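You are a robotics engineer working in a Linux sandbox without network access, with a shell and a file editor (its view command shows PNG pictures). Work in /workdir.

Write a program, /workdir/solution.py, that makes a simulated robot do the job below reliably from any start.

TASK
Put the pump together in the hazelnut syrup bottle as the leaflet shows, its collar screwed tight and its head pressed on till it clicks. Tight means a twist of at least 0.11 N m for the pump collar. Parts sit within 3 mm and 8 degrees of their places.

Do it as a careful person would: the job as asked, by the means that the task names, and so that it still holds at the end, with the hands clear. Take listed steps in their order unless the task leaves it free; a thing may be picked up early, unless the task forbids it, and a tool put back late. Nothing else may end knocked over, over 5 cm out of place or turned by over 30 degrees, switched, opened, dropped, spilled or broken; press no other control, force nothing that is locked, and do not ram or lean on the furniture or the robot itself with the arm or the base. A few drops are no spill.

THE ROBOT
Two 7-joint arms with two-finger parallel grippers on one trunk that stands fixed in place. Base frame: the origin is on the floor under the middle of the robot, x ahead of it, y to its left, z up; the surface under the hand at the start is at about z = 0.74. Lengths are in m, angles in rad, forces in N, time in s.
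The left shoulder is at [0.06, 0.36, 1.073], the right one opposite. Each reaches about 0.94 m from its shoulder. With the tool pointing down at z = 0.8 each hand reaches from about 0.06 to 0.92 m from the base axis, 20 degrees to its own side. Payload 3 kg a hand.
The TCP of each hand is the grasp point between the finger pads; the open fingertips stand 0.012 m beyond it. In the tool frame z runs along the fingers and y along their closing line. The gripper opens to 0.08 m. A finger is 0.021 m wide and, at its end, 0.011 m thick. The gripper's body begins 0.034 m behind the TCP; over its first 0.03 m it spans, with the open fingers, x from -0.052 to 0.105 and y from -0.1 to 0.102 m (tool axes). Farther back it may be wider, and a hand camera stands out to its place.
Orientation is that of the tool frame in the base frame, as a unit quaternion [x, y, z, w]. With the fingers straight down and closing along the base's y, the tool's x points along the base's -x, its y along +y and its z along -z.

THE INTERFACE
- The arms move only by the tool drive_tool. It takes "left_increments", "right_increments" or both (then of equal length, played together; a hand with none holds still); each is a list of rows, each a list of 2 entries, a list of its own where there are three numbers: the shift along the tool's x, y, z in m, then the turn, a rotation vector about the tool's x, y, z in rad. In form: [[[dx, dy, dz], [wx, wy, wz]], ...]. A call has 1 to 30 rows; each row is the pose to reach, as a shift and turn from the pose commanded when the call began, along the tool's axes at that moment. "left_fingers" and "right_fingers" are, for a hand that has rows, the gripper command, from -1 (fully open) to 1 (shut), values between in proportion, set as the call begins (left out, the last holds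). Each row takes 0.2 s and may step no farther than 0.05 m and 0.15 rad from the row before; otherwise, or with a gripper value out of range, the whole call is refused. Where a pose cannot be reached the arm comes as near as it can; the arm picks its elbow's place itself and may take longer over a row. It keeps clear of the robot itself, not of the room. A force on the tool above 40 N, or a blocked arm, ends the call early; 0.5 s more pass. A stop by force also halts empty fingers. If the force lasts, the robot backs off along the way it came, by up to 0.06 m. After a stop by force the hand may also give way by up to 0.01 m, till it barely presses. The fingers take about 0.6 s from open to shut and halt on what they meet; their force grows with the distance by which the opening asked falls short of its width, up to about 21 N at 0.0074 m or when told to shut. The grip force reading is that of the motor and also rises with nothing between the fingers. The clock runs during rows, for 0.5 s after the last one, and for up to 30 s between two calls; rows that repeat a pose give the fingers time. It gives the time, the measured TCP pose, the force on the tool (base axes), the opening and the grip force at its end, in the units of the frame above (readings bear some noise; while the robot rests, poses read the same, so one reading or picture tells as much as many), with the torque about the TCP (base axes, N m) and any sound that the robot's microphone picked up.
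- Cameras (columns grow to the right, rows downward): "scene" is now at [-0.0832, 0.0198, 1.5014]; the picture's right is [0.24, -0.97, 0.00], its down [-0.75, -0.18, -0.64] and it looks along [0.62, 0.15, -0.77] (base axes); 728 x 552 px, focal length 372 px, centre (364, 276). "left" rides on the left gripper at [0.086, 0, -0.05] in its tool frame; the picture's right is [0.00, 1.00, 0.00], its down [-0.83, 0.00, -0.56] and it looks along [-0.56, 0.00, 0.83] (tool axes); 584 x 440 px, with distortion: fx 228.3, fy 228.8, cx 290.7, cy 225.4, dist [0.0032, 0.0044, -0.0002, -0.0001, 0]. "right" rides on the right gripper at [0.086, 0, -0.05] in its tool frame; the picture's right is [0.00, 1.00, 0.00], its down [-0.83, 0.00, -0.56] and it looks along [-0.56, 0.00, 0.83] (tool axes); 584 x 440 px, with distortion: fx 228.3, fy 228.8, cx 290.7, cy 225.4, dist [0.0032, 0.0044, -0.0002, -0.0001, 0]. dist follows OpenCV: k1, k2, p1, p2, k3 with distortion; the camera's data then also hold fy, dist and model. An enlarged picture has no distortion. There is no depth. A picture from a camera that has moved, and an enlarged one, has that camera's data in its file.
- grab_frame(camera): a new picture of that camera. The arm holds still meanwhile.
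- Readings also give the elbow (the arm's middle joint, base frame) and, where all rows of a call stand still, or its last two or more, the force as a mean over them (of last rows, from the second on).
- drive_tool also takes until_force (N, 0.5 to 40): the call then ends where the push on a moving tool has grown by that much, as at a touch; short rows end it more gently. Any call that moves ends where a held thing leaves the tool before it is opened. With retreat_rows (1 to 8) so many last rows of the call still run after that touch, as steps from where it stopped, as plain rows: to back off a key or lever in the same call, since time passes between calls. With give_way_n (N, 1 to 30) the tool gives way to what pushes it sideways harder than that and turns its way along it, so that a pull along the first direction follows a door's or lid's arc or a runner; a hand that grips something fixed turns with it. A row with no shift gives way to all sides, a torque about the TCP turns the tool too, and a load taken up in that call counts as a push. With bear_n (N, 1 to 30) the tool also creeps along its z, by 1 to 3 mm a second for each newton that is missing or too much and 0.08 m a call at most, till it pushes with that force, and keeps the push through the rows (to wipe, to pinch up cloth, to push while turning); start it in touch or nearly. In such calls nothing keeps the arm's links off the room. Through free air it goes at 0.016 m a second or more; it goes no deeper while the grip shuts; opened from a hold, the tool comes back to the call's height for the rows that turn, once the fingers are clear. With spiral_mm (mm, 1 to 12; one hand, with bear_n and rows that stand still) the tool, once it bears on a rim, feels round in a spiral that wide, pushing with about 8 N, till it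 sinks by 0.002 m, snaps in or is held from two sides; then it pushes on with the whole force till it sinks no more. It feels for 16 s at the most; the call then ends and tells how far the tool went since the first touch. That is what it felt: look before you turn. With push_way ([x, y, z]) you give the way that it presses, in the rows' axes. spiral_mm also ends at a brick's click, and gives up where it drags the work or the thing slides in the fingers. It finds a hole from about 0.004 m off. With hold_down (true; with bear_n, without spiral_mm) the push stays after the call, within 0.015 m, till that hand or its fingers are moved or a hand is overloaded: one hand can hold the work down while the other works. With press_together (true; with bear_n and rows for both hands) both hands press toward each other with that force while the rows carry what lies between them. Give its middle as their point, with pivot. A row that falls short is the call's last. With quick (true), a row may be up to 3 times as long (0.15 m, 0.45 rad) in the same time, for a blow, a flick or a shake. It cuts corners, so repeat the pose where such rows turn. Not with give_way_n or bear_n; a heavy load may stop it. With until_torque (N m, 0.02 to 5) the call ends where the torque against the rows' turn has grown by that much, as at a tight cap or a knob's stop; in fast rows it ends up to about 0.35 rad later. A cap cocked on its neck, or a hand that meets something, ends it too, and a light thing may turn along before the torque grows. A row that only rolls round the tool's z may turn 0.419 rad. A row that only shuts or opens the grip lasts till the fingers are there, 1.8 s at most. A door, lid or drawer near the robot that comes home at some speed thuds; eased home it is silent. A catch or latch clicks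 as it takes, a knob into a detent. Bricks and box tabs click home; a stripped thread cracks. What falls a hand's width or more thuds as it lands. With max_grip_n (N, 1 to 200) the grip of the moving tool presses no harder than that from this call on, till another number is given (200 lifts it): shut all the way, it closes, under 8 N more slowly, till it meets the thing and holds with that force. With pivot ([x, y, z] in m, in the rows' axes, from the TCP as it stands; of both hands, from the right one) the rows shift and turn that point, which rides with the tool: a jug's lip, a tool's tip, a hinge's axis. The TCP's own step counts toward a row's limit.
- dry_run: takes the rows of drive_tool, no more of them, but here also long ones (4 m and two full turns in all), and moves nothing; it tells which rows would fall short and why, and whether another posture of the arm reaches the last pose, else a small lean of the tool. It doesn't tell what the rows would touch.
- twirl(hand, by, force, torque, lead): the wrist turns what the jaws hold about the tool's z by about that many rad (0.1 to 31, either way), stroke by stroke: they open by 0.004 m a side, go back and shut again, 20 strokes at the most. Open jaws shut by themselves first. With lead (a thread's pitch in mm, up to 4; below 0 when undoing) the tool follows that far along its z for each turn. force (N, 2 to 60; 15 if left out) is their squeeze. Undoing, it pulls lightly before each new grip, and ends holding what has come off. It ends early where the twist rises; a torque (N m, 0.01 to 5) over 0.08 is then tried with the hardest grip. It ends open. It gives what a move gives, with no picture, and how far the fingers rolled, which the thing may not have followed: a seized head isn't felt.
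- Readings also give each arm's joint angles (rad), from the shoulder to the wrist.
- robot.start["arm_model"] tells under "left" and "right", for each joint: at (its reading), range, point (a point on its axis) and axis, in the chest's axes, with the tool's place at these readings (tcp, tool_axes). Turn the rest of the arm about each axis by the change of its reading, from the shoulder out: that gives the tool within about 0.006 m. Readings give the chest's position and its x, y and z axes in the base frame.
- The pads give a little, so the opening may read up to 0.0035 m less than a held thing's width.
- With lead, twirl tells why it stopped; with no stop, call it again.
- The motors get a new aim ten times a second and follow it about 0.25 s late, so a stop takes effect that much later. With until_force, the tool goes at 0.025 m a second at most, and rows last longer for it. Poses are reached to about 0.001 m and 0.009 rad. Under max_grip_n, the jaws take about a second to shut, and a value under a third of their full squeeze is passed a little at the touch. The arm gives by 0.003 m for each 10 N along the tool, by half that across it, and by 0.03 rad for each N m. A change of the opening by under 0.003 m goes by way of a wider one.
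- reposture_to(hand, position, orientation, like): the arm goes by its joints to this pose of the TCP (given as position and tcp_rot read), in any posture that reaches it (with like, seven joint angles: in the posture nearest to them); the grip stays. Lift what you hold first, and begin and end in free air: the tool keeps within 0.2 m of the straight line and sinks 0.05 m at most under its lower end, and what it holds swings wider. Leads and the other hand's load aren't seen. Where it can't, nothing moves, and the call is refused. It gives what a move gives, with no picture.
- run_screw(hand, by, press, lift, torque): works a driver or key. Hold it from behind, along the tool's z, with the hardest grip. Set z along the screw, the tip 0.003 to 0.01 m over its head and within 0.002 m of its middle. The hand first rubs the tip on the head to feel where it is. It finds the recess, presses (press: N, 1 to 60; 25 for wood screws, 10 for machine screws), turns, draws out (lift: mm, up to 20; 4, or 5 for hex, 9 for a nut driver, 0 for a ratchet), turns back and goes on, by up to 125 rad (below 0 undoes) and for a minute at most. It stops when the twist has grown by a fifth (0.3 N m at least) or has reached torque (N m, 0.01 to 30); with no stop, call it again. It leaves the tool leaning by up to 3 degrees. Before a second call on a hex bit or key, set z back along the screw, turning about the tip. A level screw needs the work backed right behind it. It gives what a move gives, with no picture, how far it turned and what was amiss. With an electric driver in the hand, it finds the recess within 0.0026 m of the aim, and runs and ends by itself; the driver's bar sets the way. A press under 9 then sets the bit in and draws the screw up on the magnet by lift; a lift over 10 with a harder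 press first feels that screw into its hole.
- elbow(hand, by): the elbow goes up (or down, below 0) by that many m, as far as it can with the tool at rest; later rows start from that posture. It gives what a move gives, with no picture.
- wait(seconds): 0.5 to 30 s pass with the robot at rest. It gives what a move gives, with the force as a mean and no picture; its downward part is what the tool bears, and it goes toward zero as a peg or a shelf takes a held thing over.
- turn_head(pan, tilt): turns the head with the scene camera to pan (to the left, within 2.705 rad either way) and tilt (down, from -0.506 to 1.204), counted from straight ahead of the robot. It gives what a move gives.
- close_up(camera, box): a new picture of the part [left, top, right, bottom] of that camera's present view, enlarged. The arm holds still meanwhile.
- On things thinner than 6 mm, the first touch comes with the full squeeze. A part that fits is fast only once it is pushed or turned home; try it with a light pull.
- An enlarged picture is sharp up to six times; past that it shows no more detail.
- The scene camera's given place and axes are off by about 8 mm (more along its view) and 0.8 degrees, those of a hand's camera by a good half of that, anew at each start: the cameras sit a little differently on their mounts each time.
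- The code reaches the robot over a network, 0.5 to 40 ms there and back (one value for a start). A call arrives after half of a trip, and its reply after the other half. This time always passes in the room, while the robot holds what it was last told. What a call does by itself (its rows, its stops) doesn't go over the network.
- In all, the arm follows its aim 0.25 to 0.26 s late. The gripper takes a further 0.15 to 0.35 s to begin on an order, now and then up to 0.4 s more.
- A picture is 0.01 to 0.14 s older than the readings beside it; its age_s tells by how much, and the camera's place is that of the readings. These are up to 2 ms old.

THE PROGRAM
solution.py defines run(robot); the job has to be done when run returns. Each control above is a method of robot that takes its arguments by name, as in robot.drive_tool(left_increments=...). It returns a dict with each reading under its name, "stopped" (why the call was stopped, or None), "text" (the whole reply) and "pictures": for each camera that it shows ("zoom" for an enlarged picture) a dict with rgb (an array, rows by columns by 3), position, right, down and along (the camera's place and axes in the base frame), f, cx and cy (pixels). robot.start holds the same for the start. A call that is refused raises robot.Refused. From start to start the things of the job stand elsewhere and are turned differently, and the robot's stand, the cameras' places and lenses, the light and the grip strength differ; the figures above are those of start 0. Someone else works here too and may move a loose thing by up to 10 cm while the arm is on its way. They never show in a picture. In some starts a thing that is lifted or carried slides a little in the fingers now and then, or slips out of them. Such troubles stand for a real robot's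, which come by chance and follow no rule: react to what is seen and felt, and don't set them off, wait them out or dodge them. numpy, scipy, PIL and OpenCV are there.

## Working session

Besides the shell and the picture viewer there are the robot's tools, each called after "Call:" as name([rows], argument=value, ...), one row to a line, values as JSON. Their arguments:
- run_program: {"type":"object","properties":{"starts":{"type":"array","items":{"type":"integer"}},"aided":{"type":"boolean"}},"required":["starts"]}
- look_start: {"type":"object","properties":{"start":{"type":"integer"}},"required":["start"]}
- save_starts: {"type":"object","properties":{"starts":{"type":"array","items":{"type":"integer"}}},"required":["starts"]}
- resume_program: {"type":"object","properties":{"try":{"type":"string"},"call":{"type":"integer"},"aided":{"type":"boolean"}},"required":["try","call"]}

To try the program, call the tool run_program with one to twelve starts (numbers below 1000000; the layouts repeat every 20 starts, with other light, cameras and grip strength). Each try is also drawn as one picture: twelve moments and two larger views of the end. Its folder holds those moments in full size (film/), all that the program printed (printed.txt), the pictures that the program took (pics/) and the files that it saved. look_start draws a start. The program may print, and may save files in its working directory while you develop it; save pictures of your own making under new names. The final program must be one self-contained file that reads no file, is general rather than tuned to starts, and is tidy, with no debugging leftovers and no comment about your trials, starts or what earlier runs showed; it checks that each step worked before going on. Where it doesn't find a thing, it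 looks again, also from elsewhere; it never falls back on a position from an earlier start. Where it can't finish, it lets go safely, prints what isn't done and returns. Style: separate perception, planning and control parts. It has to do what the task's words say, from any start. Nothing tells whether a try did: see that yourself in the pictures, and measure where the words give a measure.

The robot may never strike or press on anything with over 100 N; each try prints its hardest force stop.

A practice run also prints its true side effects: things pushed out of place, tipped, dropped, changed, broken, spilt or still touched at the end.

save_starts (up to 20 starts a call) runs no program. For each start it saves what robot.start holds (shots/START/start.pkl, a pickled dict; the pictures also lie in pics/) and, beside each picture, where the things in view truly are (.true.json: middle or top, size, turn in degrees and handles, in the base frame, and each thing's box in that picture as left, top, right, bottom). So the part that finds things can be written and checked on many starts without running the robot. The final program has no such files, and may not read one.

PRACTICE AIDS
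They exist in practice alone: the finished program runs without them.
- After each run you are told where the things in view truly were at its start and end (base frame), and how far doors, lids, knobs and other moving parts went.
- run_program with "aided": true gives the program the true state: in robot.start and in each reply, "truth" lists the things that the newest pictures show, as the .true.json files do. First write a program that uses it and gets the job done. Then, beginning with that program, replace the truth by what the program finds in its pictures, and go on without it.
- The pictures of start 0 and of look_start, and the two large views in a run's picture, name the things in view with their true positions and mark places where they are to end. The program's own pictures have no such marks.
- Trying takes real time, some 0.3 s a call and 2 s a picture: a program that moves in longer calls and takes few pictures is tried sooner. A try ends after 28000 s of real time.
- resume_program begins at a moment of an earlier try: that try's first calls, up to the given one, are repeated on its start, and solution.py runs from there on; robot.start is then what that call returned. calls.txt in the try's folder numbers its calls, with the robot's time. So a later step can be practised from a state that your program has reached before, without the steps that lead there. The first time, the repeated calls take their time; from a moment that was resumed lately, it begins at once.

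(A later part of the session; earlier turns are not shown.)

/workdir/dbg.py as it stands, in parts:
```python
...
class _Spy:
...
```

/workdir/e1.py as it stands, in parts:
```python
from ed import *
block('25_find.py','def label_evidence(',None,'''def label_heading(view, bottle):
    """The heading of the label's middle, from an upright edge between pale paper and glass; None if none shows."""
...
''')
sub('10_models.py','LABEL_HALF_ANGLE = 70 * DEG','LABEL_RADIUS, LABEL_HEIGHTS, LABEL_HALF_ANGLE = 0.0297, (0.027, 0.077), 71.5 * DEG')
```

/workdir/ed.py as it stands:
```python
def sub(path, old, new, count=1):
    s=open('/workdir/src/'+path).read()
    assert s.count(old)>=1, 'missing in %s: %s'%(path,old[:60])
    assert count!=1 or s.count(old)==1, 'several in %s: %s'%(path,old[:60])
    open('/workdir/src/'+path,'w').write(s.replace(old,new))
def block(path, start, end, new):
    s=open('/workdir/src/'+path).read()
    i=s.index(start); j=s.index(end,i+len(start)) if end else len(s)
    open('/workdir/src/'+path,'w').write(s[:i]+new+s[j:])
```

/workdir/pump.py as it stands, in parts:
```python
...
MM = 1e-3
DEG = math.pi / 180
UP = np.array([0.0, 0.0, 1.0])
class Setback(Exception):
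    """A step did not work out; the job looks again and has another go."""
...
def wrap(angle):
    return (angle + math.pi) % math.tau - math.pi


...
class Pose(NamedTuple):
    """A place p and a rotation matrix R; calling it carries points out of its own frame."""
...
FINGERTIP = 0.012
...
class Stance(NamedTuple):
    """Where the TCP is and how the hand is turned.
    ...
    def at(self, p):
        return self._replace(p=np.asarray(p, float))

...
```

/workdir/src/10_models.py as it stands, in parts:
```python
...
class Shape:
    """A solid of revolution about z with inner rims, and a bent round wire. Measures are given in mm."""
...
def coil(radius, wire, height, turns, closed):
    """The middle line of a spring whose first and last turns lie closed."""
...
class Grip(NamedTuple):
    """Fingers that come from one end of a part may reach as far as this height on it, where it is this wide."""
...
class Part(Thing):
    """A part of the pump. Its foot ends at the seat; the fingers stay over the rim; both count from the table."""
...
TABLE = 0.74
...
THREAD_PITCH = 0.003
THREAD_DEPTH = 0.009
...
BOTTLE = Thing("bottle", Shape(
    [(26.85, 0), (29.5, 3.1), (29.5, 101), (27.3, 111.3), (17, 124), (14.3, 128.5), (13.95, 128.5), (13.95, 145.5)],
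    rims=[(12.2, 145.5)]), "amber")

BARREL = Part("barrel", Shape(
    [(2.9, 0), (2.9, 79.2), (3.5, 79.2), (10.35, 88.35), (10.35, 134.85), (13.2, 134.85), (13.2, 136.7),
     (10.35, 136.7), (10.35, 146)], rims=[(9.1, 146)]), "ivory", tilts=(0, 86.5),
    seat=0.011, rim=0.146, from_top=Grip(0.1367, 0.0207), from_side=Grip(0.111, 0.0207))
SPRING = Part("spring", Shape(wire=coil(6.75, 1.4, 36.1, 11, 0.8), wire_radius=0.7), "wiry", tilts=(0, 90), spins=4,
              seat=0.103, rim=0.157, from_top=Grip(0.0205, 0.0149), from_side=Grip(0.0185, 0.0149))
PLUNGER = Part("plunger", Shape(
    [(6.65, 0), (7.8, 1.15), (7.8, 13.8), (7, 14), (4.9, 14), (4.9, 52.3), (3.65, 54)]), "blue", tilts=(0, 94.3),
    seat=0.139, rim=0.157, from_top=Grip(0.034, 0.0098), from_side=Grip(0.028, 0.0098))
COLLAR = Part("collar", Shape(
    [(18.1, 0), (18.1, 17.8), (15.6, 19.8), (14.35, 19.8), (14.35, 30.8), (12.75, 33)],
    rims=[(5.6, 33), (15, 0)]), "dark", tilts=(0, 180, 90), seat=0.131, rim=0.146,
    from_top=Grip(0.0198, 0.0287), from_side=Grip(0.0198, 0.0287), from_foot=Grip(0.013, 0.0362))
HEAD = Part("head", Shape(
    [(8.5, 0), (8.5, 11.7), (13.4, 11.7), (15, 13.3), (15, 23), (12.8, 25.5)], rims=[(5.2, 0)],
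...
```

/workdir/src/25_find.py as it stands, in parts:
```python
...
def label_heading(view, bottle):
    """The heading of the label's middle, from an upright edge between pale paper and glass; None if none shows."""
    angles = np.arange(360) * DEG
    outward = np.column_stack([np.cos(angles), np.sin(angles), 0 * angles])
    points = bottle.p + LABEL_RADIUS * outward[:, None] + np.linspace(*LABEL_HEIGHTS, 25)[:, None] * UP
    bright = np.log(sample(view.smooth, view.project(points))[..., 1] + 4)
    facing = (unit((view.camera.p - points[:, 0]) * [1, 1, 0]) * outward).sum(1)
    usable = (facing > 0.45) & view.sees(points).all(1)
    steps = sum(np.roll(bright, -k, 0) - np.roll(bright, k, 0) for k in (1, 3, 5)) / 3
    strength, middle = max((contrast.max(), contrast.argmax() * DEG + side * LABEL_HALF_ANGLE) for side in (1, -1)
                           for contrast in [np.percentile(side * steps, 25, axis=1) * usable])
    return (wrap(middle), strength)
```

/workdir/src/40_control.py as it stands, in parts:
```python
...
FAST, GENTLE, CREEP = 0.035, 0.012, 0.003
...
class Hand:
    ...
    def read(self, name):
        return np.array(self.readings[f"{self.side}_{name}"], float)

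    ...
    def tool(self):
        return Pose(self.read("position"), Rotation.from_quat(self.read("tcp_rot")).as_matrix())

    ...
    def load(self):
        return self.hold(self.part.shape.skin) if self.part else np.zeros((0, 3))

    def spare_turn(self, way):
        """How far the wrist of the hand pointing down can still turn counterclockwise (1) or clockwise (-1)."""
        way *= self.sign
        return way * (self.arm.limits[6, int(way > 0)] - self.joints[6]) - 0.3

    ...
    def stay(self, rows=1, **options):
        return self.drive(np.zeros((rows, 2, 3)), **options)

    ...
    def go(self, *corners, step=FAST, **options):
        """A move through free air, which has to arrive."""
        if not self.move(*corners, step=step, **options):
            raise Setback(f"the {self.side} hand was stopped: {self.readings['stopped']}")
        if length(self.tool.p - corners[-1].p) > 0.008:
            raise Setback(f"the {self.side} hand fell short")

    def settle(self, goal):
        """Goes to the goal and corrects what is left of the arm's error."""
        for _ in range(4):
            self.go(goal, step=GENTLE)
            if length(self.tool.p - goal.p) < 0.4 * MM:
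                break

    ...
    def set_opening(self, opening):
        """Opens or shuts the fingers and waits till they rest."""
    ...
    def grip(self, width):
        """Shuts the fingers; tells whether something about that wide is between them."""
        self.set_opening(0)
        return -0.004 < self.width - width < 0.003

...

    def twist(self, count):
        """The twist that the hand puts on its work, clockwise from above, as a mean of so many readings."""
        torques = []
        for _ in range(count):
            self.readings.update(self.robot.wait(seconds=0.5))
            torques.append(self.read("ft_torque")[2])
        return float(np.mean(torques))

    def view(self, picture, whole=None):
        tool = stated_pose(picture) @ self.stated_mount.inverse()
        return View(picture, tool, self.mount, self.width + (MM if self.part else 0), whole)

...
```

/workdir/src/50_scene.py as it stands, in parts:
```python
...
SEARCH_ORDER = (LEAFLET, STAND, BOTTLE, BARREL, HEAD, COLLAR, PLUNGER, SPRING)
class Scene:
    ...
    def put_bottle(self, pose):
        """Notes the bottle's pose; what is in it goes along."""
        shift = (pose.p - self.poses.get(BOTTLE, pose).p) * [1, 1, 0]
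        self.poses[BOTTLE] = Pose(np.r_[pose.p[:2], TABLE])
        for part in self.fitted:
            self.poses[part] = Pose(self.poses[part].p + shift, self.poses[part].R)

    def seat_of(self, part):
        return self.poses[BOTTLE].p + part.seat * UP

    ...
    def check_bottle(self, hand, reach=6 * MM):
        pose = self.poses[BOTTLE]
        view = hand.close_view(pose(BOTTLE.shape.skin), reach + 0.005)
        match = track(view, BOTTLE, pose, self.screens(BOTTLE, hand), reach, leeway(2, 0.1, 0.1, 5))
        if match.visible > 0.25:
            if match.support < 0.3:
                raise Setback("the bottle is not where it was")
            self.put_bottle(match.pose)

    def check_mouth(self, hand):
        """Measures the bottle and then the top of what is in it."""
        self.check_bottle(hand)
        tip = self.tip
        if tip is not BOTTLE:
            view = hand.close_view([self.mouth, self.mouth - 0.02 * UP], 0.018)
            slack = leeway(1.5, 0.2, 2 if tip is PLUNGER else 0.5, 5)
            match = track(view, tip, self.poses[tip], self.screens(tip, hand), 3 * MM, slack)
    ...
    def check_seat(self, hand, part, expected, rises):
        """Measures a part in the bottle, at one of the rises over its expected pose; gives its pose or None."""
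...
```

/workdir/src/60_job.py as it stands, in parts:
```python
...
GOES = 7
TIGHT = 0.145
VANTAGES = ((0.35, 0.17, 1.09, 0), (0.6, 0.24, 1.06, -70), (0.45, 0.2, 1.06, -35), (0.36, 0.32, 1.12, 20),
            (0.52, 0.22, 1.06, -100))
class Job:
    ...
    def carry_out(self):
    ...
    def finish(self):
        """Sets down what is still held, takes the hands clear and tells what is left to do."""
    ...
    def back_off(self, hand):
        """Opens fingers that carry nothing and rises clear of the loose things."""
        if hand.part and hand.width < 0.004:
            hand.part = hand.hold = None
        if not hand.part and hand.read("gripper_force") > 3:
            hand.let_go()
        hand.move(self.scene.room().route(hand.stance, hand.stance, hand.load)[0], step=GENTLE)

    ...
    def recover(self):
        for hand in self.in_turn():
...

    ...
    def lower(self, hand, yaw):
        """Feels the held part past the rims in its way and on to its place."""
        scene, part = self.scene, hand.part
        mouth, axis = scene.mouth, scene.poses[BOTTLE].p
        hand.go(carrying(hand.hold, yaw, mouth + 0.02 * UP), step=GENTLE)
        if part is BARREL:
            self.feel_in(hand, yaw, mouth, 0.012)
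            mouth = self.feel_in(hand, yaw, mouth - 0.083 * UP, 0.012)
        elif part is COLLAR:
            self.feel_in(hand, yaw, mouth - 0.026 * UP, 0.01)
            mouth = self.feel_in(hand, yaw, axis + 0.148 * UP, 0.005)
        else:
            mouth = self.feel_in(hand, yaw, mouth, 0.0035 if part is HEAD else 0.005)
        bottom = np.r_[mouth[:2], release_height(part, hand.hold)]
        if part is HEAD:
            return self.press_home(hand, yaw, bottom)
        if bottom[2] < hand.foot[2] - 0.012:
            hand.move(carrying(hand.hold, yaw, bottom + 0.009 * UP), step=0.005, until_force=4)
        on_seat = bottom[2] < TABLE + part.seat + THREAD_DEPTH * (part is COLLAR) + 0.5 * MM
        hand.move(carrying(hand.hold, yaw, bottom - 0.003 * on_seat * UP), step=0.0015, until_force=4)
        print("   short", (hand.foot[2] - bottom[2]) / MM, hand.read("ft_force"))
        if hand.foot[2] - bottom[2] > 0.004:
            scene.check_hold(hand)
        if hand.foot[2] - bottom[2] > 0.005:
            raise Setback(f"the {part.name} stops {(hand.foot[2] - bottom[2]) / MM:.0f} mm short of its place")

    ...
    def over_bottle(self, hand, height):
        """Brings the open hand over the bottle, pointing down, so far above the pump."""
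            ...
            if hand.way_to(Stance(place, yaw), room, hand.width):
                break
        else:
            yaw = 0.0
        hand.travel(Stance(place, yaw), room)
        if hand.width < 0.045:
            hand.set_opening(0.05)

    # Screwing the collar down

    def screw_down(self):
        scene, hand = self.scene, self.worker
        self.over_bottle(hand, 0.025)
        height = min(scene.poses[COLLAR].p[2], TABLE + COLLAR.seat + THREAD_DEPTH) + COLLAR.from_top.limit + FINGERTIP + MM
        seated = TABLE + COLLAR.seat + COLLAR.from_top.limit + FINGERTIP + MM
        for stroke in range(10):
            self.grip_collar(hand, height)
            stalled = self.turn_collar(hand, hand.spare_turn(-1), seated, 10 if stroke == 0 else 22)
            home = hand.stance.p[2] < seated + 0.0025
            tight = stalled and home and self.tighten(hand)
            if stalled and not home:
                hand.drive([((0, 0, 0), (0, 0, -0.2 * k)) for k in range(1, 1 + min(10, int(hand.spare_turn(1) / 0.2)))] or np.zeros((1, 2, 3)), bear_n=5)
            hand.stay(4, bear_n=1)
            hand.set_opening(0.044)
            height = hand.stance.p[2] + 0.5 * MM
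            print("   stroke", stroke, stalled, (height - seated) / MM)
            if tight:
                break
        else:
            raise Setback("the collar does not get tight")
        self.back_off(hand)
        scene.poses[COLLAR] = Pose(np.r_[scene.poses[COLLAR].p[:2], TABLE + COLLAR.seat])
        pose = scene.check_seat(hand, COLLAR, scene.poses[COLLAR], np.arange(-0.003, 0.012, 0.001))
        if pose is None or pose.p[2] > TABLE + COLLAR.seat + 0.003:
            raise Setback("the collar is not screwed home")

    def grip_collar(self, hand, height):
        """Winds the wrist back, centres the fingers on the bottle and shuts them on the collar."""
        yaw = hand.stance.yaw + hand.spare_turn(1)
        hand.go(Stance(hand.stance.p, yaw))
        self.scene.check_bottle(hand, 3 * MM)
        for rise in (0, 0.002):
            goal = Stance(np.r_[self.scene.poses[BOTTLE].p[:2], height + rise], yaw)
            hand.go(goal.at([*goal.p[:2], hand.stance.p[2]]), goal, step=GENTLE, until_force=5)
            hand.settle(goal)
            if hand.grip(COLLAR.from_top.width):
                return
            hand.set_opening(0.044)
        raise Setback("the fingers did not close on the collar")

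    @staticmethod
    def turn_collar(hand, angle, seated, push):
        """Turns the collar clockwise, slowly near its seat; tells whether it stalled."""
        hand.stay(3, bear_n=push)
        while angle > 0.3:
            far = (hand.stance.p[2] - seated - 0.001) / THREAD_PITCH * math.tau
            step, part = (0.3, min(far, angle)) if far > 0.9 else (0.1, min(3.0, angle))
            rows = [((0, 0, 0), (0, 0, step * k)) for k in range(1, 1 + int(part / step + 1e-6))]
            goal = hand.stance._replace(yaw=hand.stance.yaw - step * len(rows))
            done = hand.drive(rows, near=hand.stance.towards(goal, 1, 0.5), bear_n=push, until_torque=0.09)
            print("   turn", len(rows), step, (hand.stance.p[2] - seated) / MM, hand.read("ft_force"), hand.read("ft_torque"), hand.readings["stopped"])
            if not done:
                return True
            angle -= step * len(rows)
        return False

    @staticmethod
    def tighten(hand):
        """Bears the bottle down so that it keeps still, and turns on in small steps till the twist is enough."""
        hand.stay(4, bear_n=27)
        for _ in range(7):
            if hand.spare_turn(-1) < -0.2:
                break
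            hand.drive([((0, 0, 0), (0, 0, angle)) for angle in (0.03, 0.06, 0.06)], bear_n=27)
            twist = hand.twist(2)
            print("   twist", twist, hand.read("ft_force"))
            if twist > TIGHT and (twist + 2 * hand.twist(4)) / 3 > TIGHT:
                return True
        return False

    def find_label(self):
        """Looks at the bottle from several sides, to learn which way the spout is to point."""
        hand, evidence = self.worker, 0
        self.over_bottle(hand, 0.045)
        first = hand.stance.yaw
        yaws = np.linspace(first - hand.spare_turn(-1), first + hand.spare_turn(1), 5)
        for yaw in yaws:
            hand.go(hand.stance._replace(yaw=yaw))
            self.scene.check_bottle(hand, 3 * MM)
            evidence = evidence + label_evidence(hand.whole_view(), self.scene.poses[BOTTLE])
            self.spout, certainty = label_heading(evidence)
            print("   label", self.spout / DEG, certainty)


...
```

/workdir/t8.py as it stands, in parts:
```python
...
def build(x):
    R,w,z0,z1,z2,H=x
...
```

```bash
cd /workdir && head -5 runs/020_start28/calls.txt | cut -c1-200; wc -l runs/020_start28/calls.txt; grep -n "bear_n" runs/020_start28/calls.txt | head -20 | cut -c1-60,300-500; grep -n "stroke\|screw_down\|turn " runs/019_start28/printed.txt | head -20 | cut -c1-150; sed -n 225,262p runs/019_start28/calls.txt | cut -c1-140
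```

```text
1 2.0 s drive_tool
2 5.2 s drive_tool
3 6.3 s drive_tool
4 7.0 s drive_tool
5 7.0 s close_up
339 runs/020_start28/calls.txt
64:  [212 t=225 real=345] screw_down []
66:   turn 16 0.3 6.799999999999917 [1.4 0.2 9.2] [-0.14  0.18  0.03] None
67:   stroke 0 False 7.199999999999873
69:   turn 15 0.3 3.5999999999999366 [-1.4  4.2 21.7] [ 0.03 -0.02 -0.08] None
70:   stroke 1 False 3.8999999999999035
72:   turn 15 0.3 1.5999999999999348 [-3.1  4.3 18.8] [ 0.12 -0.03 -0.01] None
73:   stroke 2 False 2.0999999999998797
75:   turn 6 0.3 0.7999999999999119 [-4.1  1.9 22.8] [-0.04 -0.05 -0.05] None
76:   turn 29 0.1 -1.3000000000000789 [-0.9  3.1 21.3] [-0.04 -0.04  0.04] None
77:   stroke 3 False -0.700000000000145
80:   turn 30 0.1 -1.3000000000000789 [-1.4  0.5  2.3] [ 0.04  0.07 -0.01] stopped in row 3 (left hand): the torque grew by the amount asked; the comm
88:   stroke 4 True -1.000000000000112
95:  [319 t=372 real=623] screw_down []
98:   turn 16 0.3 8.199999999999985 [ 0.3  0.4 -0.1] [ 0.   -0.02 -0.06] stopped in row 2 (left hand): the torque grew by the amount asked; the comman
99:   stroke 0 True 8.599999999999941
102:   turn 17 0.3 7.099999999999995 [-0.1 -1.6  0.7] [-0.09 -0.01  0.03] stopped in row 2 (left hand): the torque grew by the amount asked; the comma
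103:   stroke 1 True 7.59999999999994
106:   turn 17 0.3 7.59999999999994 [1.2 0.8 0.3] [0.03 0.02 0.  ] stopped in row 4 (left hand): the torque grew by the amount asked; the commanded po
107:   stroke 2 True 8.299999999999862
110:   turn 17 0.3 7.299999999999973 [0.4 0.6 0.2] [ 0.   -0.02  0.02] stopped in row 2 (left hand): the torque grew by the amount asked; the commande
225 247.1 s drive_tool
226 250.8 s drive_tool
227 250.8 s close_up
228 251.9 s drive_tool
229 252.7 s drive_tool
230 253.4 s drive_tool
231 254.1 s drive_tool
232 254.8 s drive_tool
233 256.4 s drive_tool
234 257.1 s drive_tool
235 258.2 s drive_tool
236 261.9 s drive_tool
237 263.1 s drive_tool
238 264.3 s drive_tool
239 265.0 s drive_tool
240 269.9 s drive_tool
241 273.6 s drive_tool
242 273.6 s close_up
243 274.7 s drive_tool
244 275.4 s drive_tool
245 276.1 s drive_tool
246 276.8 s drive_tool
247 277.5 s drive_tool
248 279.5 s drive_tool
249 280.2 s drive_tool
250 281.4 s drive_tool
251 285.0 s drive_tool
252 286.3 s drive_tool
253 287.2 s drive_tool
254 287.9 s drive_tool
255 292.8 s drive_tool
256 296.5 s drive_tool
257 296.5 s close_up
258 297.6 s drive_tool
259 298.3 s drive_tool
260 299.0 s drive_tool
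261 299.7 s drive_tool
262 301.5 s drive_tool
```

```bash
cd /workdir && sed -n 268,282p runs/020_start28/calls.txt | tr '\n' ';'; echo; sed -n 268,282p runs/019_start28/calls.txt | tr '\n' ';'; cat > exp.py <<'EOF'
import numpy as np
from scipy.spatial.transform import Rotation
np.set_printoptions(precision=2, suppress=True, linewidth=200)
def run(robot):
    S=robot.start
    side='left' if S['left_position'][2]<S['right_position'][2] else 'right'
    st={'r':S}
    def drive(rows,**o):
        o[side+'_increments']=[[list(map(float,a)),list(map(float,b))] for a,b in rows]
        r=st['r']=robot.drive_tool(**o); return r
    def g(k): return np.array(st['r'].get(side+'_'+k,[np.nan]*3),float)
    def show(tag):
        print(tag,'p',g('position')*1000,'F',g('ft_force'),'mean',g('mean force'),'T',g('ft_torque'),(st['r']['stopped'] or '')[:30], [l for l in st['r']['text'].split('\n') if 'heard' in l])
    def truth():
        T={t['name']:t for t in robot.grab_frame(camera=side)['truth']}
        b,c=T['hazelnut syrup bottle'],T['pump collar']; print('     truth',b['centre'],b['yaw'],b['tilt'],'collar',c['yaw'],'rel',(c['yaw']-b['yaw'])%360)
    Z=((0,0,0),(0,0,0))
    def bear(push):
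        drive([Z]*4,bear_n=push); 
        for i in range(6):
            F=g('mean force'); F=g('ft_force') if np.isnan(F).any() else F.copy(); F[2]=0
            if np.linalg.norm(F)<1: break
            R=Rotation.from_quat(g('tcp_rot')).as_matrix()
            drive([(R.T@F*0.0003,(0,0,0))]*5,bear_n=push); show(' null')
    drive([Z],**{side+'_fingers':1}); drive([Z]); print(g('width')); truth()
    try:
        drive([Z]*8,bear_n=29,give_way_n=1); show('giveway'); truth()
        drive([Z]*8,bear_n=29,give_way_n=1); show('giveway'); truth()
        drive([Z]*4,bear_n=1)
    except Exception as e: print(e)
    for tq in (0.19,0.19,0.19,0.25,0.3,0.35,0.4,0.5):
        bear(14); bear(29)
        y0=Rotation.from_quat(g('tcp_rot'))
        drive([((0,0,0),(0,0,0.025*k)) for k in range(1,31 if tq<0.2 else 15)],bear_n=29,until_torque=tq); show('turn %.2f'%tq)
        print('     turned',np.degrees((y0.inv()*Rotation.from_quat(g('tcp_rot'))).as_rotvec()))
        truth()
EOF
cp exp.py solution.py
```

```text
268 312.4 s drive_tool;269 313.1 s drive_tool;270 318.0 s drive_tool;271 322.1 s drive_tool;272 322.1 s close_up;273 323.3 s drive_tool;274 324.0 s drive_tool;275 324.7 s drive_tool;276 325.4 s drive_tool;277 326.1 s drive_tool;278 327.7 s drive_tool;279 328.4 s drive_tool;280 328.4 s grab_frame;281 329.8 s drive_tool;282 331.1 s drive_tool;
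268 314.0 s drive_tool;269 314.7 s drive_tool;270 319.7 s drive_tool;271 323.8 s drive_tool;272 323.8 s close_up;273 324.9 s drive_tool;274 325.6 s drive_tool;275 326.5 s drive_tool;276 327.2 s drive_tool;277 327.9 s drive_tool;278 329.5 s drive_tool;279 330.2 s drive_tool;280 331.3 s drive_tool;281 332.3 s drive_tool;282 333.6 s drive_tool;
```

Call:
resume_program(try="019_start28", call=277, aided=true)

```text
start 28: the program ran to its end; ended at 446 s after 82 calls; force stops 0; side effects: pump collar is still touched; picture: runs/021_start28/film.png
truly, at the start (base frame, m): hazelnut syrup bottle middle [0.531, -0.113, 0.812], turned -32.0 degrees; pump barrel middle [0.588, 0.153, 0.825], turned -98.0 degrees; pump spring middle [0.624, 0.231, 0.758], turned -178.0 degrees; pump plunger middle [0.41, 0.067, 0.767], turned 11.0 degrees; pump collar middle [0.398, 0.248, 0.756], turned -177.0 degrees; pump head middle [0.422, 0.142, 0.753], turned -40.0 degrees; pump leaflet middle [0.826, -0.077, 0.873], turned -86.0 degrees; drying stand middle [0.577, 0.075, 0.773], turned -98.0 degrees; worn burr middle [0.46, 0.51, 0.752], turned -70.0 degrees; scrap tray middle [0.61, 0.51, 0.754], turned -90.0 degrees
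truly, at the end (base frame, m): hazelnut syrup bottle middle [0.526, -0.111, 0.812], turned -92.0 degrees; pump barrel middle [0.526, -0.111, 0.824], turned -156.0 degrees; pump plunger middle [0.526, -0.11, 0.906], turned -46.0 degrees; pump collar middle [0.526, -0.111, 0.887], turned 122.0 degrees; pump head middle [0.422, 0.142, 0.753], turned -40.0 degrees; drying stand middle [0.577, 0.075, 0.773], turned -98.0 degrees; pump leaflet middle [0.826, -0.077, 0.873], turned -86.0 degrees; blue espresso cup middle [0.44, -0.64, 0.771], turned -85.0 degrees; red espresso cup middle [0.43, -0.75, 0.771], turned -78.0 degrees; green espresso cup middle [0.555, -0.635, 0.771], turned -110.0 degrees
528.  -108.5  902.2] F [ 0.5 -0.3 15.9] mean [ 1.25 -1.33 13.97] T [ 0.24  0.17 -0.07]  []
 null p [ 528.2 -108.7  902.2] F [ 0.   1.1 14. ] mean [-0.26  1.01 14.22] T [ 0.14  0.11 -0.1 ]  []
 null p [ 528.3 -108.7  902.2] F [-1.9  1.1 15.1] mean [-0.5  -0.07 14.2 ] T [ 0.13  0.1  -0.05]  []
 null p [ 528.2 -108.7  902.2] F [-1.9  0.5 28.8] mean [-2.18  0.95 28.62] T [ 0.26  0.15 -0.03]  []
 null p [ 528.1 -108.7  902.2] F [-0.1  0.6 29.6] mean [ 0.06  0.66 29.19] T [ 0.29  0.19 -0.04]  []
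turn 0.30 p [ 527.  -108.5  902. ] F [-0.3  1.   2.2] mean [nan nan nan] T [0.03 0.04 0.01] stopped in row 4 (left hand):  []
     turned [-0.17  0.03  4.13]
     truth [0.528, -0.109, 0.812] -33.0 0 collar -179.0 rel 214.0
 null p [ 527.1 -108.6  902. ] F [-2.9  2.8 15.1] mean [-2.48  2.52 13.64] T [0.26 0.15 0.  ]  []
 null p [ 527.  -108.5  902. ] F [-0.2  0.1 14.8] mean [-0.01  0.79 13.96] T [ 0.25  0.17 -0.01]  []
 null p [ 527.1 -108.5  901.9] F [-2.9  0.5 30.7] mean [-1.74  0.69 28.53] T [0.47 0.27 0.07]  []
 null p [ 526.9 -108.6  901.9] F [-0.8  0.1 30.1] mean [-0.11  0.76 28.8 ] T [ 0.43  0.15 -0.03]  []
turn 0.35 p [ 527.6 -109.2  902.1] F [-0.4  1.6 29. ] mean [nan nan nan] T [0.02 0.02 0.22]  []
     turned [ 0.61 -0.05 19.18]
     truth [0.529, -0.109, 0.812] -52.0 0 collar 162.0 rel 214.0
 null p [ 527.1 -109.2  902.1] F [ 0.7 -2.2 13.4] mean [ 1.27 -1.16 14.27] T [-0.08  0.05  0.02]  []
 null p [ 527.1 -109.2  902.2] F [ 0.2 -1.3 13.7] mean [ 0.53 -0.33 14.62] T [-0.03  0.03  0.02]  []
 null p [ 527.1 -109.   902. ] F [-1.   1.5 30.3] mean [-1.05  1.3  28.73] T [0.2  0.09 0.09]  []
 null p [ 527.  -108.9  902. ] F [ 1.1 -1.2 30. ] mean [-0.32 -0.2  28.79] T [0.23 0.11 0.08]  []
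turn 0.40 p [ 527.1 -109.1  901.9] F [-0.9 -0.8 29.9] mean [nan nan nan] T [0.14 0.08 0.28]  []
     turned [ 0.48  0.07 19.67]
     truth [0.528, -0.11, 0.812] -72.0 0 collar 142.0 rel 214.0
 null p [ 526.5 -109.2  901.9] F [ 1.1 -2.6 13.5] mean [ 0.86 -2.43 14.09] T [-0.25  0.14 -0.02]  []
 null p [ 526.5 -109.   901.8] F [ 0.1 -1.4 14.6] mean [-0.06 -0.17 14.48] T [-0.26  0.1  -0.1 ]  []
 null p [ 526.5 -109.2  901.8] F [-2.4  3.2 28.2] mean [-1.18  2.3  28.43] T [-0.05  0.21 -0.04]  []
 null p [ 526.4 -109.   901.8] F [ 1.7 -1.3 27.9] mean [ 0.5  -0.77 28.74] T [-0.08  0.18 -0.05]  []
turn 0.50 p [ 525.3 -110.   901.8] F [-3.5 -2.3 30. ] mean [nan nan nan] T [-0.14  0.37  0.3 ]  []
     turned [ 0.54  0.09 19.48]
     truth [0.526, -0.111, 0.812] -92.0 0 collar 122.0 rel 214.0
```

```bash
cd /workdir && head -48 runs/021_start28/printed.txt
```

```text
0.0279
     truth [0.531, -0.112, 0.813] -35.0 0 collar -158.0 rel 237.0
giveway p [ 531.  -112.6  902.4] F [-1.5  1.6 27.9] mean [-1.86  1.79 23.25] T [ 0.09 -0.01 -0.03]  []
     truth [0.531, -0.112, 0.812] -35.0 0 collar -157.0 rel 238.0
giveway p [ 530.9 -112.4  902.3] F [-1.  -0.2 28.1] mean [-0.69  0.15 28.58] T [ 0.01  0.03 -0.01]  []
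     truth [0.531, -0.112, 0.812] -35.0 0 collar -157.0 rel 238.0
 null p [ 528.5 -109.6  902.2] F [ 0.4 -0.3 12.6] mean [ 0.15  0.9  13.5 ] T [-0.05 -0.07  0.  ]  []
 null p [ 528.7 -110.   902.3] F [-3.6  3.8 30. ] mean [-2.06  2.71 29.  ] T [0.05 0.13 0.  ]  []
 null p [ 528.6 -109.9  902.1] F [ 0.4  0.8 27. ] mean [-0.36  0.88 28.32] T [-0.02  0.01 -0.04]  []
turn 0.19 p [ 528.2 -109.4  902. ] F [-0.7  1.7  1.5] mean [nan nan nan] T [0.01 0.04 0.03] stopped in row 13 (left hand): []
     turned [-0.11  0.12 17.55]
     truth [0.528, -0.109, 0.813] -35.0 0 collar -174.0 rel 221.0
 null p [ 528.4 -109.4  901.9] F [-3.   2.4 12.4] mean [-2.95  2.48 13.66] T [0.07 0.06 0.  ]  []
 null p [ 528.2 -109.4  901.9] F [-0.7  0.6 13.9] mean [ 0.04  1.13 13.47] T [ 0.12  0.15 -0.04]  []
 null p [ 528.2 -109.4  902. ] F [ 0.   1.1 14. ] mean [ 0.14  1.15 14.14] T [ 0.15  0.15 -0.07]  []
 null p [ 528.1 -109.   902.2] F [ 1.3 -0.9 12.6] mean [ 0.8  -0.79 14.15] T [ 0.14  0.07 -0.08]  []
 null p [ 528.2 -109.1  902.2] F [ 1.1  0.1 12.8] mean [ 0.3   0.92 14.09] T [ 0.12  0.09 -0.05]  []
 null p [ 528.5 -109.1  902.1] F [-2.1  1.5 29.5] mean [-2.16  1.12 28.69] T [ 0.22  0.23 -0.05]  []
 null p [ 528.4 -109.1  902.2] F [-0.9  1.8 30.9] mean [ 0.05  0.71 29.15] T [ 0.2   0.19 -0.08]  []
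turn 0.19 p [ 528.3 -108.8  902.2] F [-0.4  0.7  2.4] mean [nan nan nan] T [ 0.04  0.04 -0.03] stopped in row 3 (left hand):  []
     turned [-0.25  0.2   1.04]
     truth [0.528, -0.109, 0.813] -33.0 0 collar -174.0 rel 219.0
 null p [ 528.5 -108.9  902.2] F [-3.9  3.4 15.9] mean [-2.96  2.19 13.35] T [0.35 0.33 0.  ]  []
 null p [ 528.3 -108.9  902.2] F [ 0.8  0.7 12.6] mean [-0.08  1.42 13.83] T [ 0.13  0.1  -0.07]  []
 null p [ 528.2 -108.6  902.2] F [ 1.8 -0.9 13.2] mean [ 1.01 -0.99 13.78] T [ 0.08  0.17 -0.04]  []
 null p [ 528.4 -108.8  902.2] F [ 0.6  1.9 13. ] mean [-0.91  1.37 13.83] T [ 0.08  0.08 -0.08]  []
 null p [ 528.4 -108.7  902.2] F [ 1.  -0.3 14.2] mean [ 0.72 -0.81 13.91] T [ 0.05  0.14 -0.09]  []
 null p [ 528.4 -108.7  902.2] F [ 1.3 -0.9 14.3] mean [ 1.   -0.64 14.22] T [ 0.02  0.   -0.02]  []
 null p [ 528.6 -109.   902.2] F [-2.7  1.8 30.2] mean [-2.4   1.71 29.1 ] T [ 0.22  0.21 -0.09]  []
 null p [ 528.4 -108.9  902.2] F [ 1.1 -1.3 27. ] mean [ 0.21 -0.01 28.33] T [ 0.18  0.13 -0.05]  []
turn 0.19 p [ 528.4 -108.7  902.3] F [-0.7  1.1  3. ] mean [nan nan nan] T [0.01 0.04 0.03] stopped in row 3 (left hand):  []
     turned [-0.23  0.1   1.28]
     truth [0.528, -0.109, 0.812] -32.0 0 collar -175.0 rel 217.0
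 null p [ 528.5 -108.8  902.2] F [-2.7  2.4 15. ] mean [-2.02  1.67 13.76] T [0.26 0.21 0.  ]  []
 null p [ 528.3 -108.8  902.3] F [-0.1  0.5 13.5] mean [-0.26  0.82 13.54] T [0.14 0.1  0.01]  []
 null p [ 528.5 -108.8  902.2] F [-2.6  1.4 29.9] mean [-1.94  1.26 29.08] T [ 0.34  0.32 -0.02]  []
 null p [ 528.3 -108.8  902.2] F [ 0.9  1.1 28.5] mean [ 0.46  0.38 28.75] T [0.32 0.17 0.  ]  []
turn 0.25 p [ 528.2 -108.7  902.2] F [-0.7  1.2  3.4] mean [nan nan nan] T [0.14 0.02 0.03] stopped in row 4 (left hand):  []
     turned [-0.21  0.25  4.37]
     truth [0.528, -0.109, 0.812] -32.0 0 collar -178.0 rel 214.0
 null p [ 528.3 -108.7  902.2] F [-1.7  0.7 13.8] mean [-2.01  1.05 13.45] T [ 0.23  0.19 -0.03]  []
 null p [ 528.1 -108.7  902.2] F [ 0.   0.5 15.4] mean [ 0.42  1.07 14.09] T [ 0.23  0.14 -0.01]  []
 null p [ 528.3 -108.7  902.2] F [-0.5  1.2 15.2] mean [-1.41  0.92 13.71] T [ 0.16  0.11 -0.04]  []
 null p [ 528.  -108.5  902.2] F [ 0.5 -0.3 15.9] mean [ 1.25 -1.33 13.97] T [ 0.24  0.17 -0.07]  []
 null p [ 528.2 -108.7  902.2] F [ 0.   1.1 14. ] mean [-0.26  1.01 14.22] T [ 0.14  0.11 -0.1 ]  []
 null p [ 528.3 -108.7  902.2] F [-1.9  1.1 15.1] mean [-0.5  -0.07 14.2 ] T [ 0.13  0.1  -0.05]  []
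 null p [ 528.2 -108.7  902.2] F [-1.9  0.5 28.8] mean [-2.18  0.95 28.62] T [ 0.26  0.15 -0.03]  []
 null p [ 528.1 -108.7  902.2] F [-0.1  0.6 29.6] mean [ 0.06  0.66 29.19] T [ 0.29  0.19 -0.04]  []
```

```bash
cd /workdir && cat > e2.py <<'EOF'
from ed import *
block('10_models.py','BARREL = Part(','HEAD = Part(','''BARREL = Part("barrel", Shape(
    [(2.95, 0), (2.95, 80.2), (3.55, 80.2), (10.5, 89.35), (10.5, 135.85), (13.4, 135.85), (13.4, 137.7),
     (10.5, 137.7), (10.5, 147)], rims=[(9.25, 147)]), "ivory", tilts=(0, 86.5),
    seat=0.0105, rim=0.146, from_top=Grip(0.1377, 0.021), from_side=Grip(0.112, 0.021))
SPRING = Part("spring", Shape(wire=coil(6.75, 1.4, 36.1, 11, 0.8), wire_radius=0.7), "wiry", tilts=(0, 90), spins=4,
              seat=0.103, rim=0.1575, from_top=Grip(0.0205, 0.0149), from_side=Grip(0.0185, 0.0149))
PLUNGER = Part("plunger", Shape(
    [(6.65, 0), (7.8, 1.15), (7.8, 13.8), (7, 14), (4.9, 14), (4.9, 52.3), (3.65, 54)]), "blue", tilts=(0, 94.3),
    seat=0.139, rim=0.1575, from_top=Grip(0.034, 0.0098), from_side=Grip(0.028, 0.0098))
COLLAR = Part("collar", Shape(
    [(18.4, 0), (18.4, 18), (15.9, 20), (14.6, 20), (14.6, 31.1), (13, 33.3)],
    rims=[(5.7, 33.3), (15.3, 0)]), "dark", tilts=(0, 180, 90), seat=0.131, rim=0.146,
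    from_top=Grip(0.020, 0.0292), from_side=Grip(0.020, 0.0292), from_foot=Grip(0.013, 0.0368))
''')
sub('10_models.py','closed)\n    return','closed)\n    return') if False else None
sub('25_find.py','    return (wrap(middle), strength)\n','    return wrap(middle) if strength > 0.22 else None\n')
sub('60_job.py','mouth - 0.083 * UP','mouth - 0.084 * UP')
block('40_control.py','    def twist(self','    def view(self','''    def bear(self, push, rows=8):
        """Changes to pushing with that force along the tool, giving way to whatever pushes back sideways."""
        self.stay(rows, bear_n=push, give_way_n=1)

    def roll(self, angle, step, **options):
        """Turns about the tool's own axis, clockwise from above; gives how far it came, and whether all the way."""
        count = int(np.clip(abs(angle) / step + 1e-6, 1, 30))
        step, start = math.copysign(step, angle), self.stance
        way = [start._replace(yaw=start.yaw - step * k) for k in range(count + 1)]
        arrived = self.drive([((0, 0, 0), (0, 0, step * k)) for k in range(1, count + 1)], near=way, **options)
        return start.yaw - self.stance.yaw, arrived

''')
block('60_job.py','    # Screwing the collar down','def run(robot)','''    # Screwing the collar down

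    def screw_down(self):
        """Turns the collar, stroke by stroke, till it stalls on its seat, and then tight."""
        hand = self.worker
        self.over_bottle(hand, 0.025)
        seated = TABLE + COLLAR.seat + COLLAR.from_top.limit + FINGERTIP + MM
        height = seated + min(self.collar_rise(hand), THREAD_DEPTH)
        for _ in range(10):
            self.grip_collar(hand, height)
            stalled = self.run_collar_down(hand, seated)
            home = hand.stance.p[2] < seated + 0.002
            tight = stalled and home and self.tighten(hand)
            if stalled and not home:
                hand.roll(-min(2.0, hand.spare_turn(1)), 0.2, bear_n=5, give_way_n=1)
            hand.bear(1)
            hand.set_opening(0.044)
            height = max(hand.stance.p[2], seated - MM) + 0.5 * MM
            print("   stroke", stalled, (height - seated) / MM)
            if tight:
                break
        else:
            raise Setback("the collar does not get tight")
        self.back_off(hand)
        if self.collar_rise(hand) > 0.0025:
            raise Setback("the collar is not screwed home")

    def collar_rise(self, hand):
        """Measures how far the collar stands above its seat."""
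        seat = self.scene.seat_of(COLLAR)
        pose = self.scene.check_seat(hand, COLLAR, Pose(seat), np.arange(-0.003, 0.014, 0.001))
        if pose is None:
            raise Setback("the collar does not show on the bottle")
        self.scene.poses[COLLAR] = pose
        return pose.p[2] - seat[2]

    def grip_collar(self, hand, height):
        """Winds the wrist back, centres the fingers on the bottle and shuts them on the collar."""
        yaw = hand.stance.yaw + hand.spare_turn(1)
        hand.go(Stance(hand.stance.p, yaw))
        self.scene.check_bottle(hand, 3 * MM)
        for rise in (0, 0.002):
            goal = Stance(np.r_[self.scene.poses[BOTTLE].p[:2], height + rise], yaw)
            hand.go(goal.at([*goal.p[:2], hand.stance.p[2]]), goal, step=GENTLE, until_force=5)
            hand.settle(goal)
            if hand.grip(COLLAR.from_top.width):
                return
            hand.set_opening(0.044)
        raise Setback("the fingers did not close on the collar")

    @staticmethod
    def run_collar_down(hand, seated):
        """Turns the collar as far as the wrist goes, slowly near its seat; tells whether it stalled."""
        hand.bear(RUNNING_PUSH)
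        while (spare := hand.spare_turn(-1)) > 0.3:
            free = (hand.stance.p[2] - seated) / THREAD_PITCH * math.tau
            angle, step = (min(free, spare), 0.3) if free > 0.9 else (spare, 0.1)
            turned, arrived = hand.roll(angle, step, bear_n=RUNNING_PUSH, give_way_n=1, until_torque=0.09)
            print("   turn", angle, step, turned, (hand.stance.p[2] - seated) / MM, hand.read("ft_force"), hand.read("ft_torque"), hand.tool.axis)
            if not arrived:
                return True
            if turned < 0.1:
                break
        return False

    @staticmethod
    def tighten(hand):
        """Bears the bottle down so that it keeps still, and turns till the collar twice withstands the twist."""
        withstood = 0
        for _ in range(4):
            spare = hand.spare_turn(-1) + 0.2
            if spare < 0.15:
                break
            hand.bear(TIGHTENING_PUSH, 14)
            turned, arrived = hand.roll(min(spare, 0.6), 0.025, bear_n=TIGHTENING_PUSH, until_torque=TIGHTENING_TWIST)
            print("   tighten", turned / DEG, arrived, hand.read("ft_force"), hand.read("ft_torque"))
            stalled = "torque" in (hand.readings["stopped"] or "")
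            if stalled and withstood and turned < 5 * DEG:
                return True
            withstood += stalled
        return False

    def find_label(self):
        """Looks at the bottle from one side after another, till two views agree where the label's middle is."""
        hand, headings = self.worker, []
        self.over_bottle(hand, 0.045)
        first = hand.stance.yaw
        yaws = np.linspace(first - hand.spare_turn(-1), first + hand.spare_turn(1), 9)
        for yaw in sorted(yaws, key=lambda yaw: abs(yaw - first)):
            hand.go(hand.stance._replace(yaw=yaw))
            seen = self.scene.check_label(hand)
            print("   label", seen and seen / DEG)
            if seen is None:
                continue
            for before in headings:
                if abs(wrap(seen - before)) < 4 * DEG:
                    self.spout = wrap(before + wrap(seen - before) / 2)
                    return
            headings.append(seen)
        raise Setback("the label does not show")


''')
sub('60_job.py','TIGHT = 0.145\n','RUNNING_PUSH, TIGHTENING_PUSH, TIGHTENING_TWIST = 18, 29, 0.19\n')
sub('50_scene.py','''            self.put_bottle(match.pose)

''','''            self.put_bottle(match.pose)
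        return view

    def check_label(self, hand):
        """Measures the heading of the label's middle; None where no edge of it shows."""
        view = self.check_bottle(hand, 3 * MM)
        return label_heading(view, self.poses[BOTTLE])

''')
EOF
python3 e2.py
python3 - <<'EOF'
s=open('/workdir/dbg.py').read()
i=s.index('def run(robot):')
s=s[:i]+'''_THINGS = {t.name: t for t in SEARCH_ORDER}
_STATE = None
def _dump(job):
    T = lambda p: None if p is None else tuple(p)
    st = dict(poses={t.name: tuple(p) for t, p in job.scene.poses.items()}, fitted=[t.name for t in job.scene.fitted], worker=job.worker.side,
              released=job.released and job.released.name, expected=T(job.expected), spout=job.spout, left=len(job.steps),
              start={k: v for k, v in job.spy.start.items() if k not in ('pictures', 'truth', 'text')},
              lens={h.side: dict(h.lens, rgb=h.lens['rgb'].shape) for h in job.hands},
              hands=[dict(stance=tuple(h.stance), mount=tuple(h.mount), stated_mount=tuple(h.stated_mount), ready_joints=h.ready_joints, part=h.part and h.part.name, hold=T(h.hold)) for h in job.hands],
              readings={k: v for k, v in job.hands[0].readings.items() if k not in ('pictures', 'truth')})
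    with open('states.pkl', 'ab') as f: _pickle.dump((job.spy.n, st), f)
def _load(spy, n, st):
    P = lambda p: None if p is None else Pose(*p)
    spy.n = n; spy.start = dict(st['start'], pictures={k: dict(v, rgb=np.zeros(v['rgb'], np.uint8)) for k, v in st['lens'].items()})
    job = Job(spy); job.scene.poses = {_THINGS[k]: Pose(*p) for k, p in st['poses'].items()}; job.scene.fitted = [_THINGS[k] for k in st['fitted']]
    job.worker = job.hands[st['worker'] == 'right']; job.released = _THINGS.get(st['released']); job.expected = P(st['expected']); job.spout = st['spout']
    job.steps = job.steps[-st['left']:]; job.hands[0].readings.update(st['readings'])
    for h, d in zip(job.hands, st['hands']):
        h.stance = Stance(*d['stance']); h.mount = P(d['mount']); h.stated_mount = P(d['stated_mount']); h.ready_joints = d['ready_joints']; h.part = _THINGS.get(d['part']); h.hold = P(d['hold'])
    return job
def _stateful(name):
    f = getattr(Job, name)
    def g(self, *a):
        _dump(self); print('  <state %d>' % self.spy.n); return f(self, *a)
    setattr(Job, name, g)
for _n in ('install', 'screw_down', 'find_label', 'recover'): _stateful(_n)
def run(robot):
    import traceback
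    spy = _Spy(robot); job = _job[0] = _load(spy, *_STATE) if _STATE else Job(spy); job.spy = spy
    try:
        if _STATE and _RECOVER: job.recover()
        job.carry_out()
    except Exception:
        print(traceback.format_exc())
    job.finish()
    print('\\n' * 40 + 'END' + ' ' * 1800)
'''
open('/workdir/dbg.py','w').write(s)
EOF
cat > res.py <<'EOF'
import sys,pickle,base64,subprocess
run,n=sys.argv[1],int(sys.argv[2]); S=[]
with open('runs/%s/states.pkl'%run,'rb') as f:
    while True:
        try: S.append(pickle.load(f))
        except EOFError: break
st=[s for s in S if s[0]==n][0]
subprocess.run(['./build.sh','dbg'])
open('solution.py','a').write('\nimport base64\n_STATE=_pickle.loads(base64.b64decode(%r))\n_RECOVER=%r\n'%(base64.b64encode(pickle.dumps(st)),len(sys.argv)>3))
EOF
./build.sh dbg; python3 -c "import solution"
```

```text
(no output)
```

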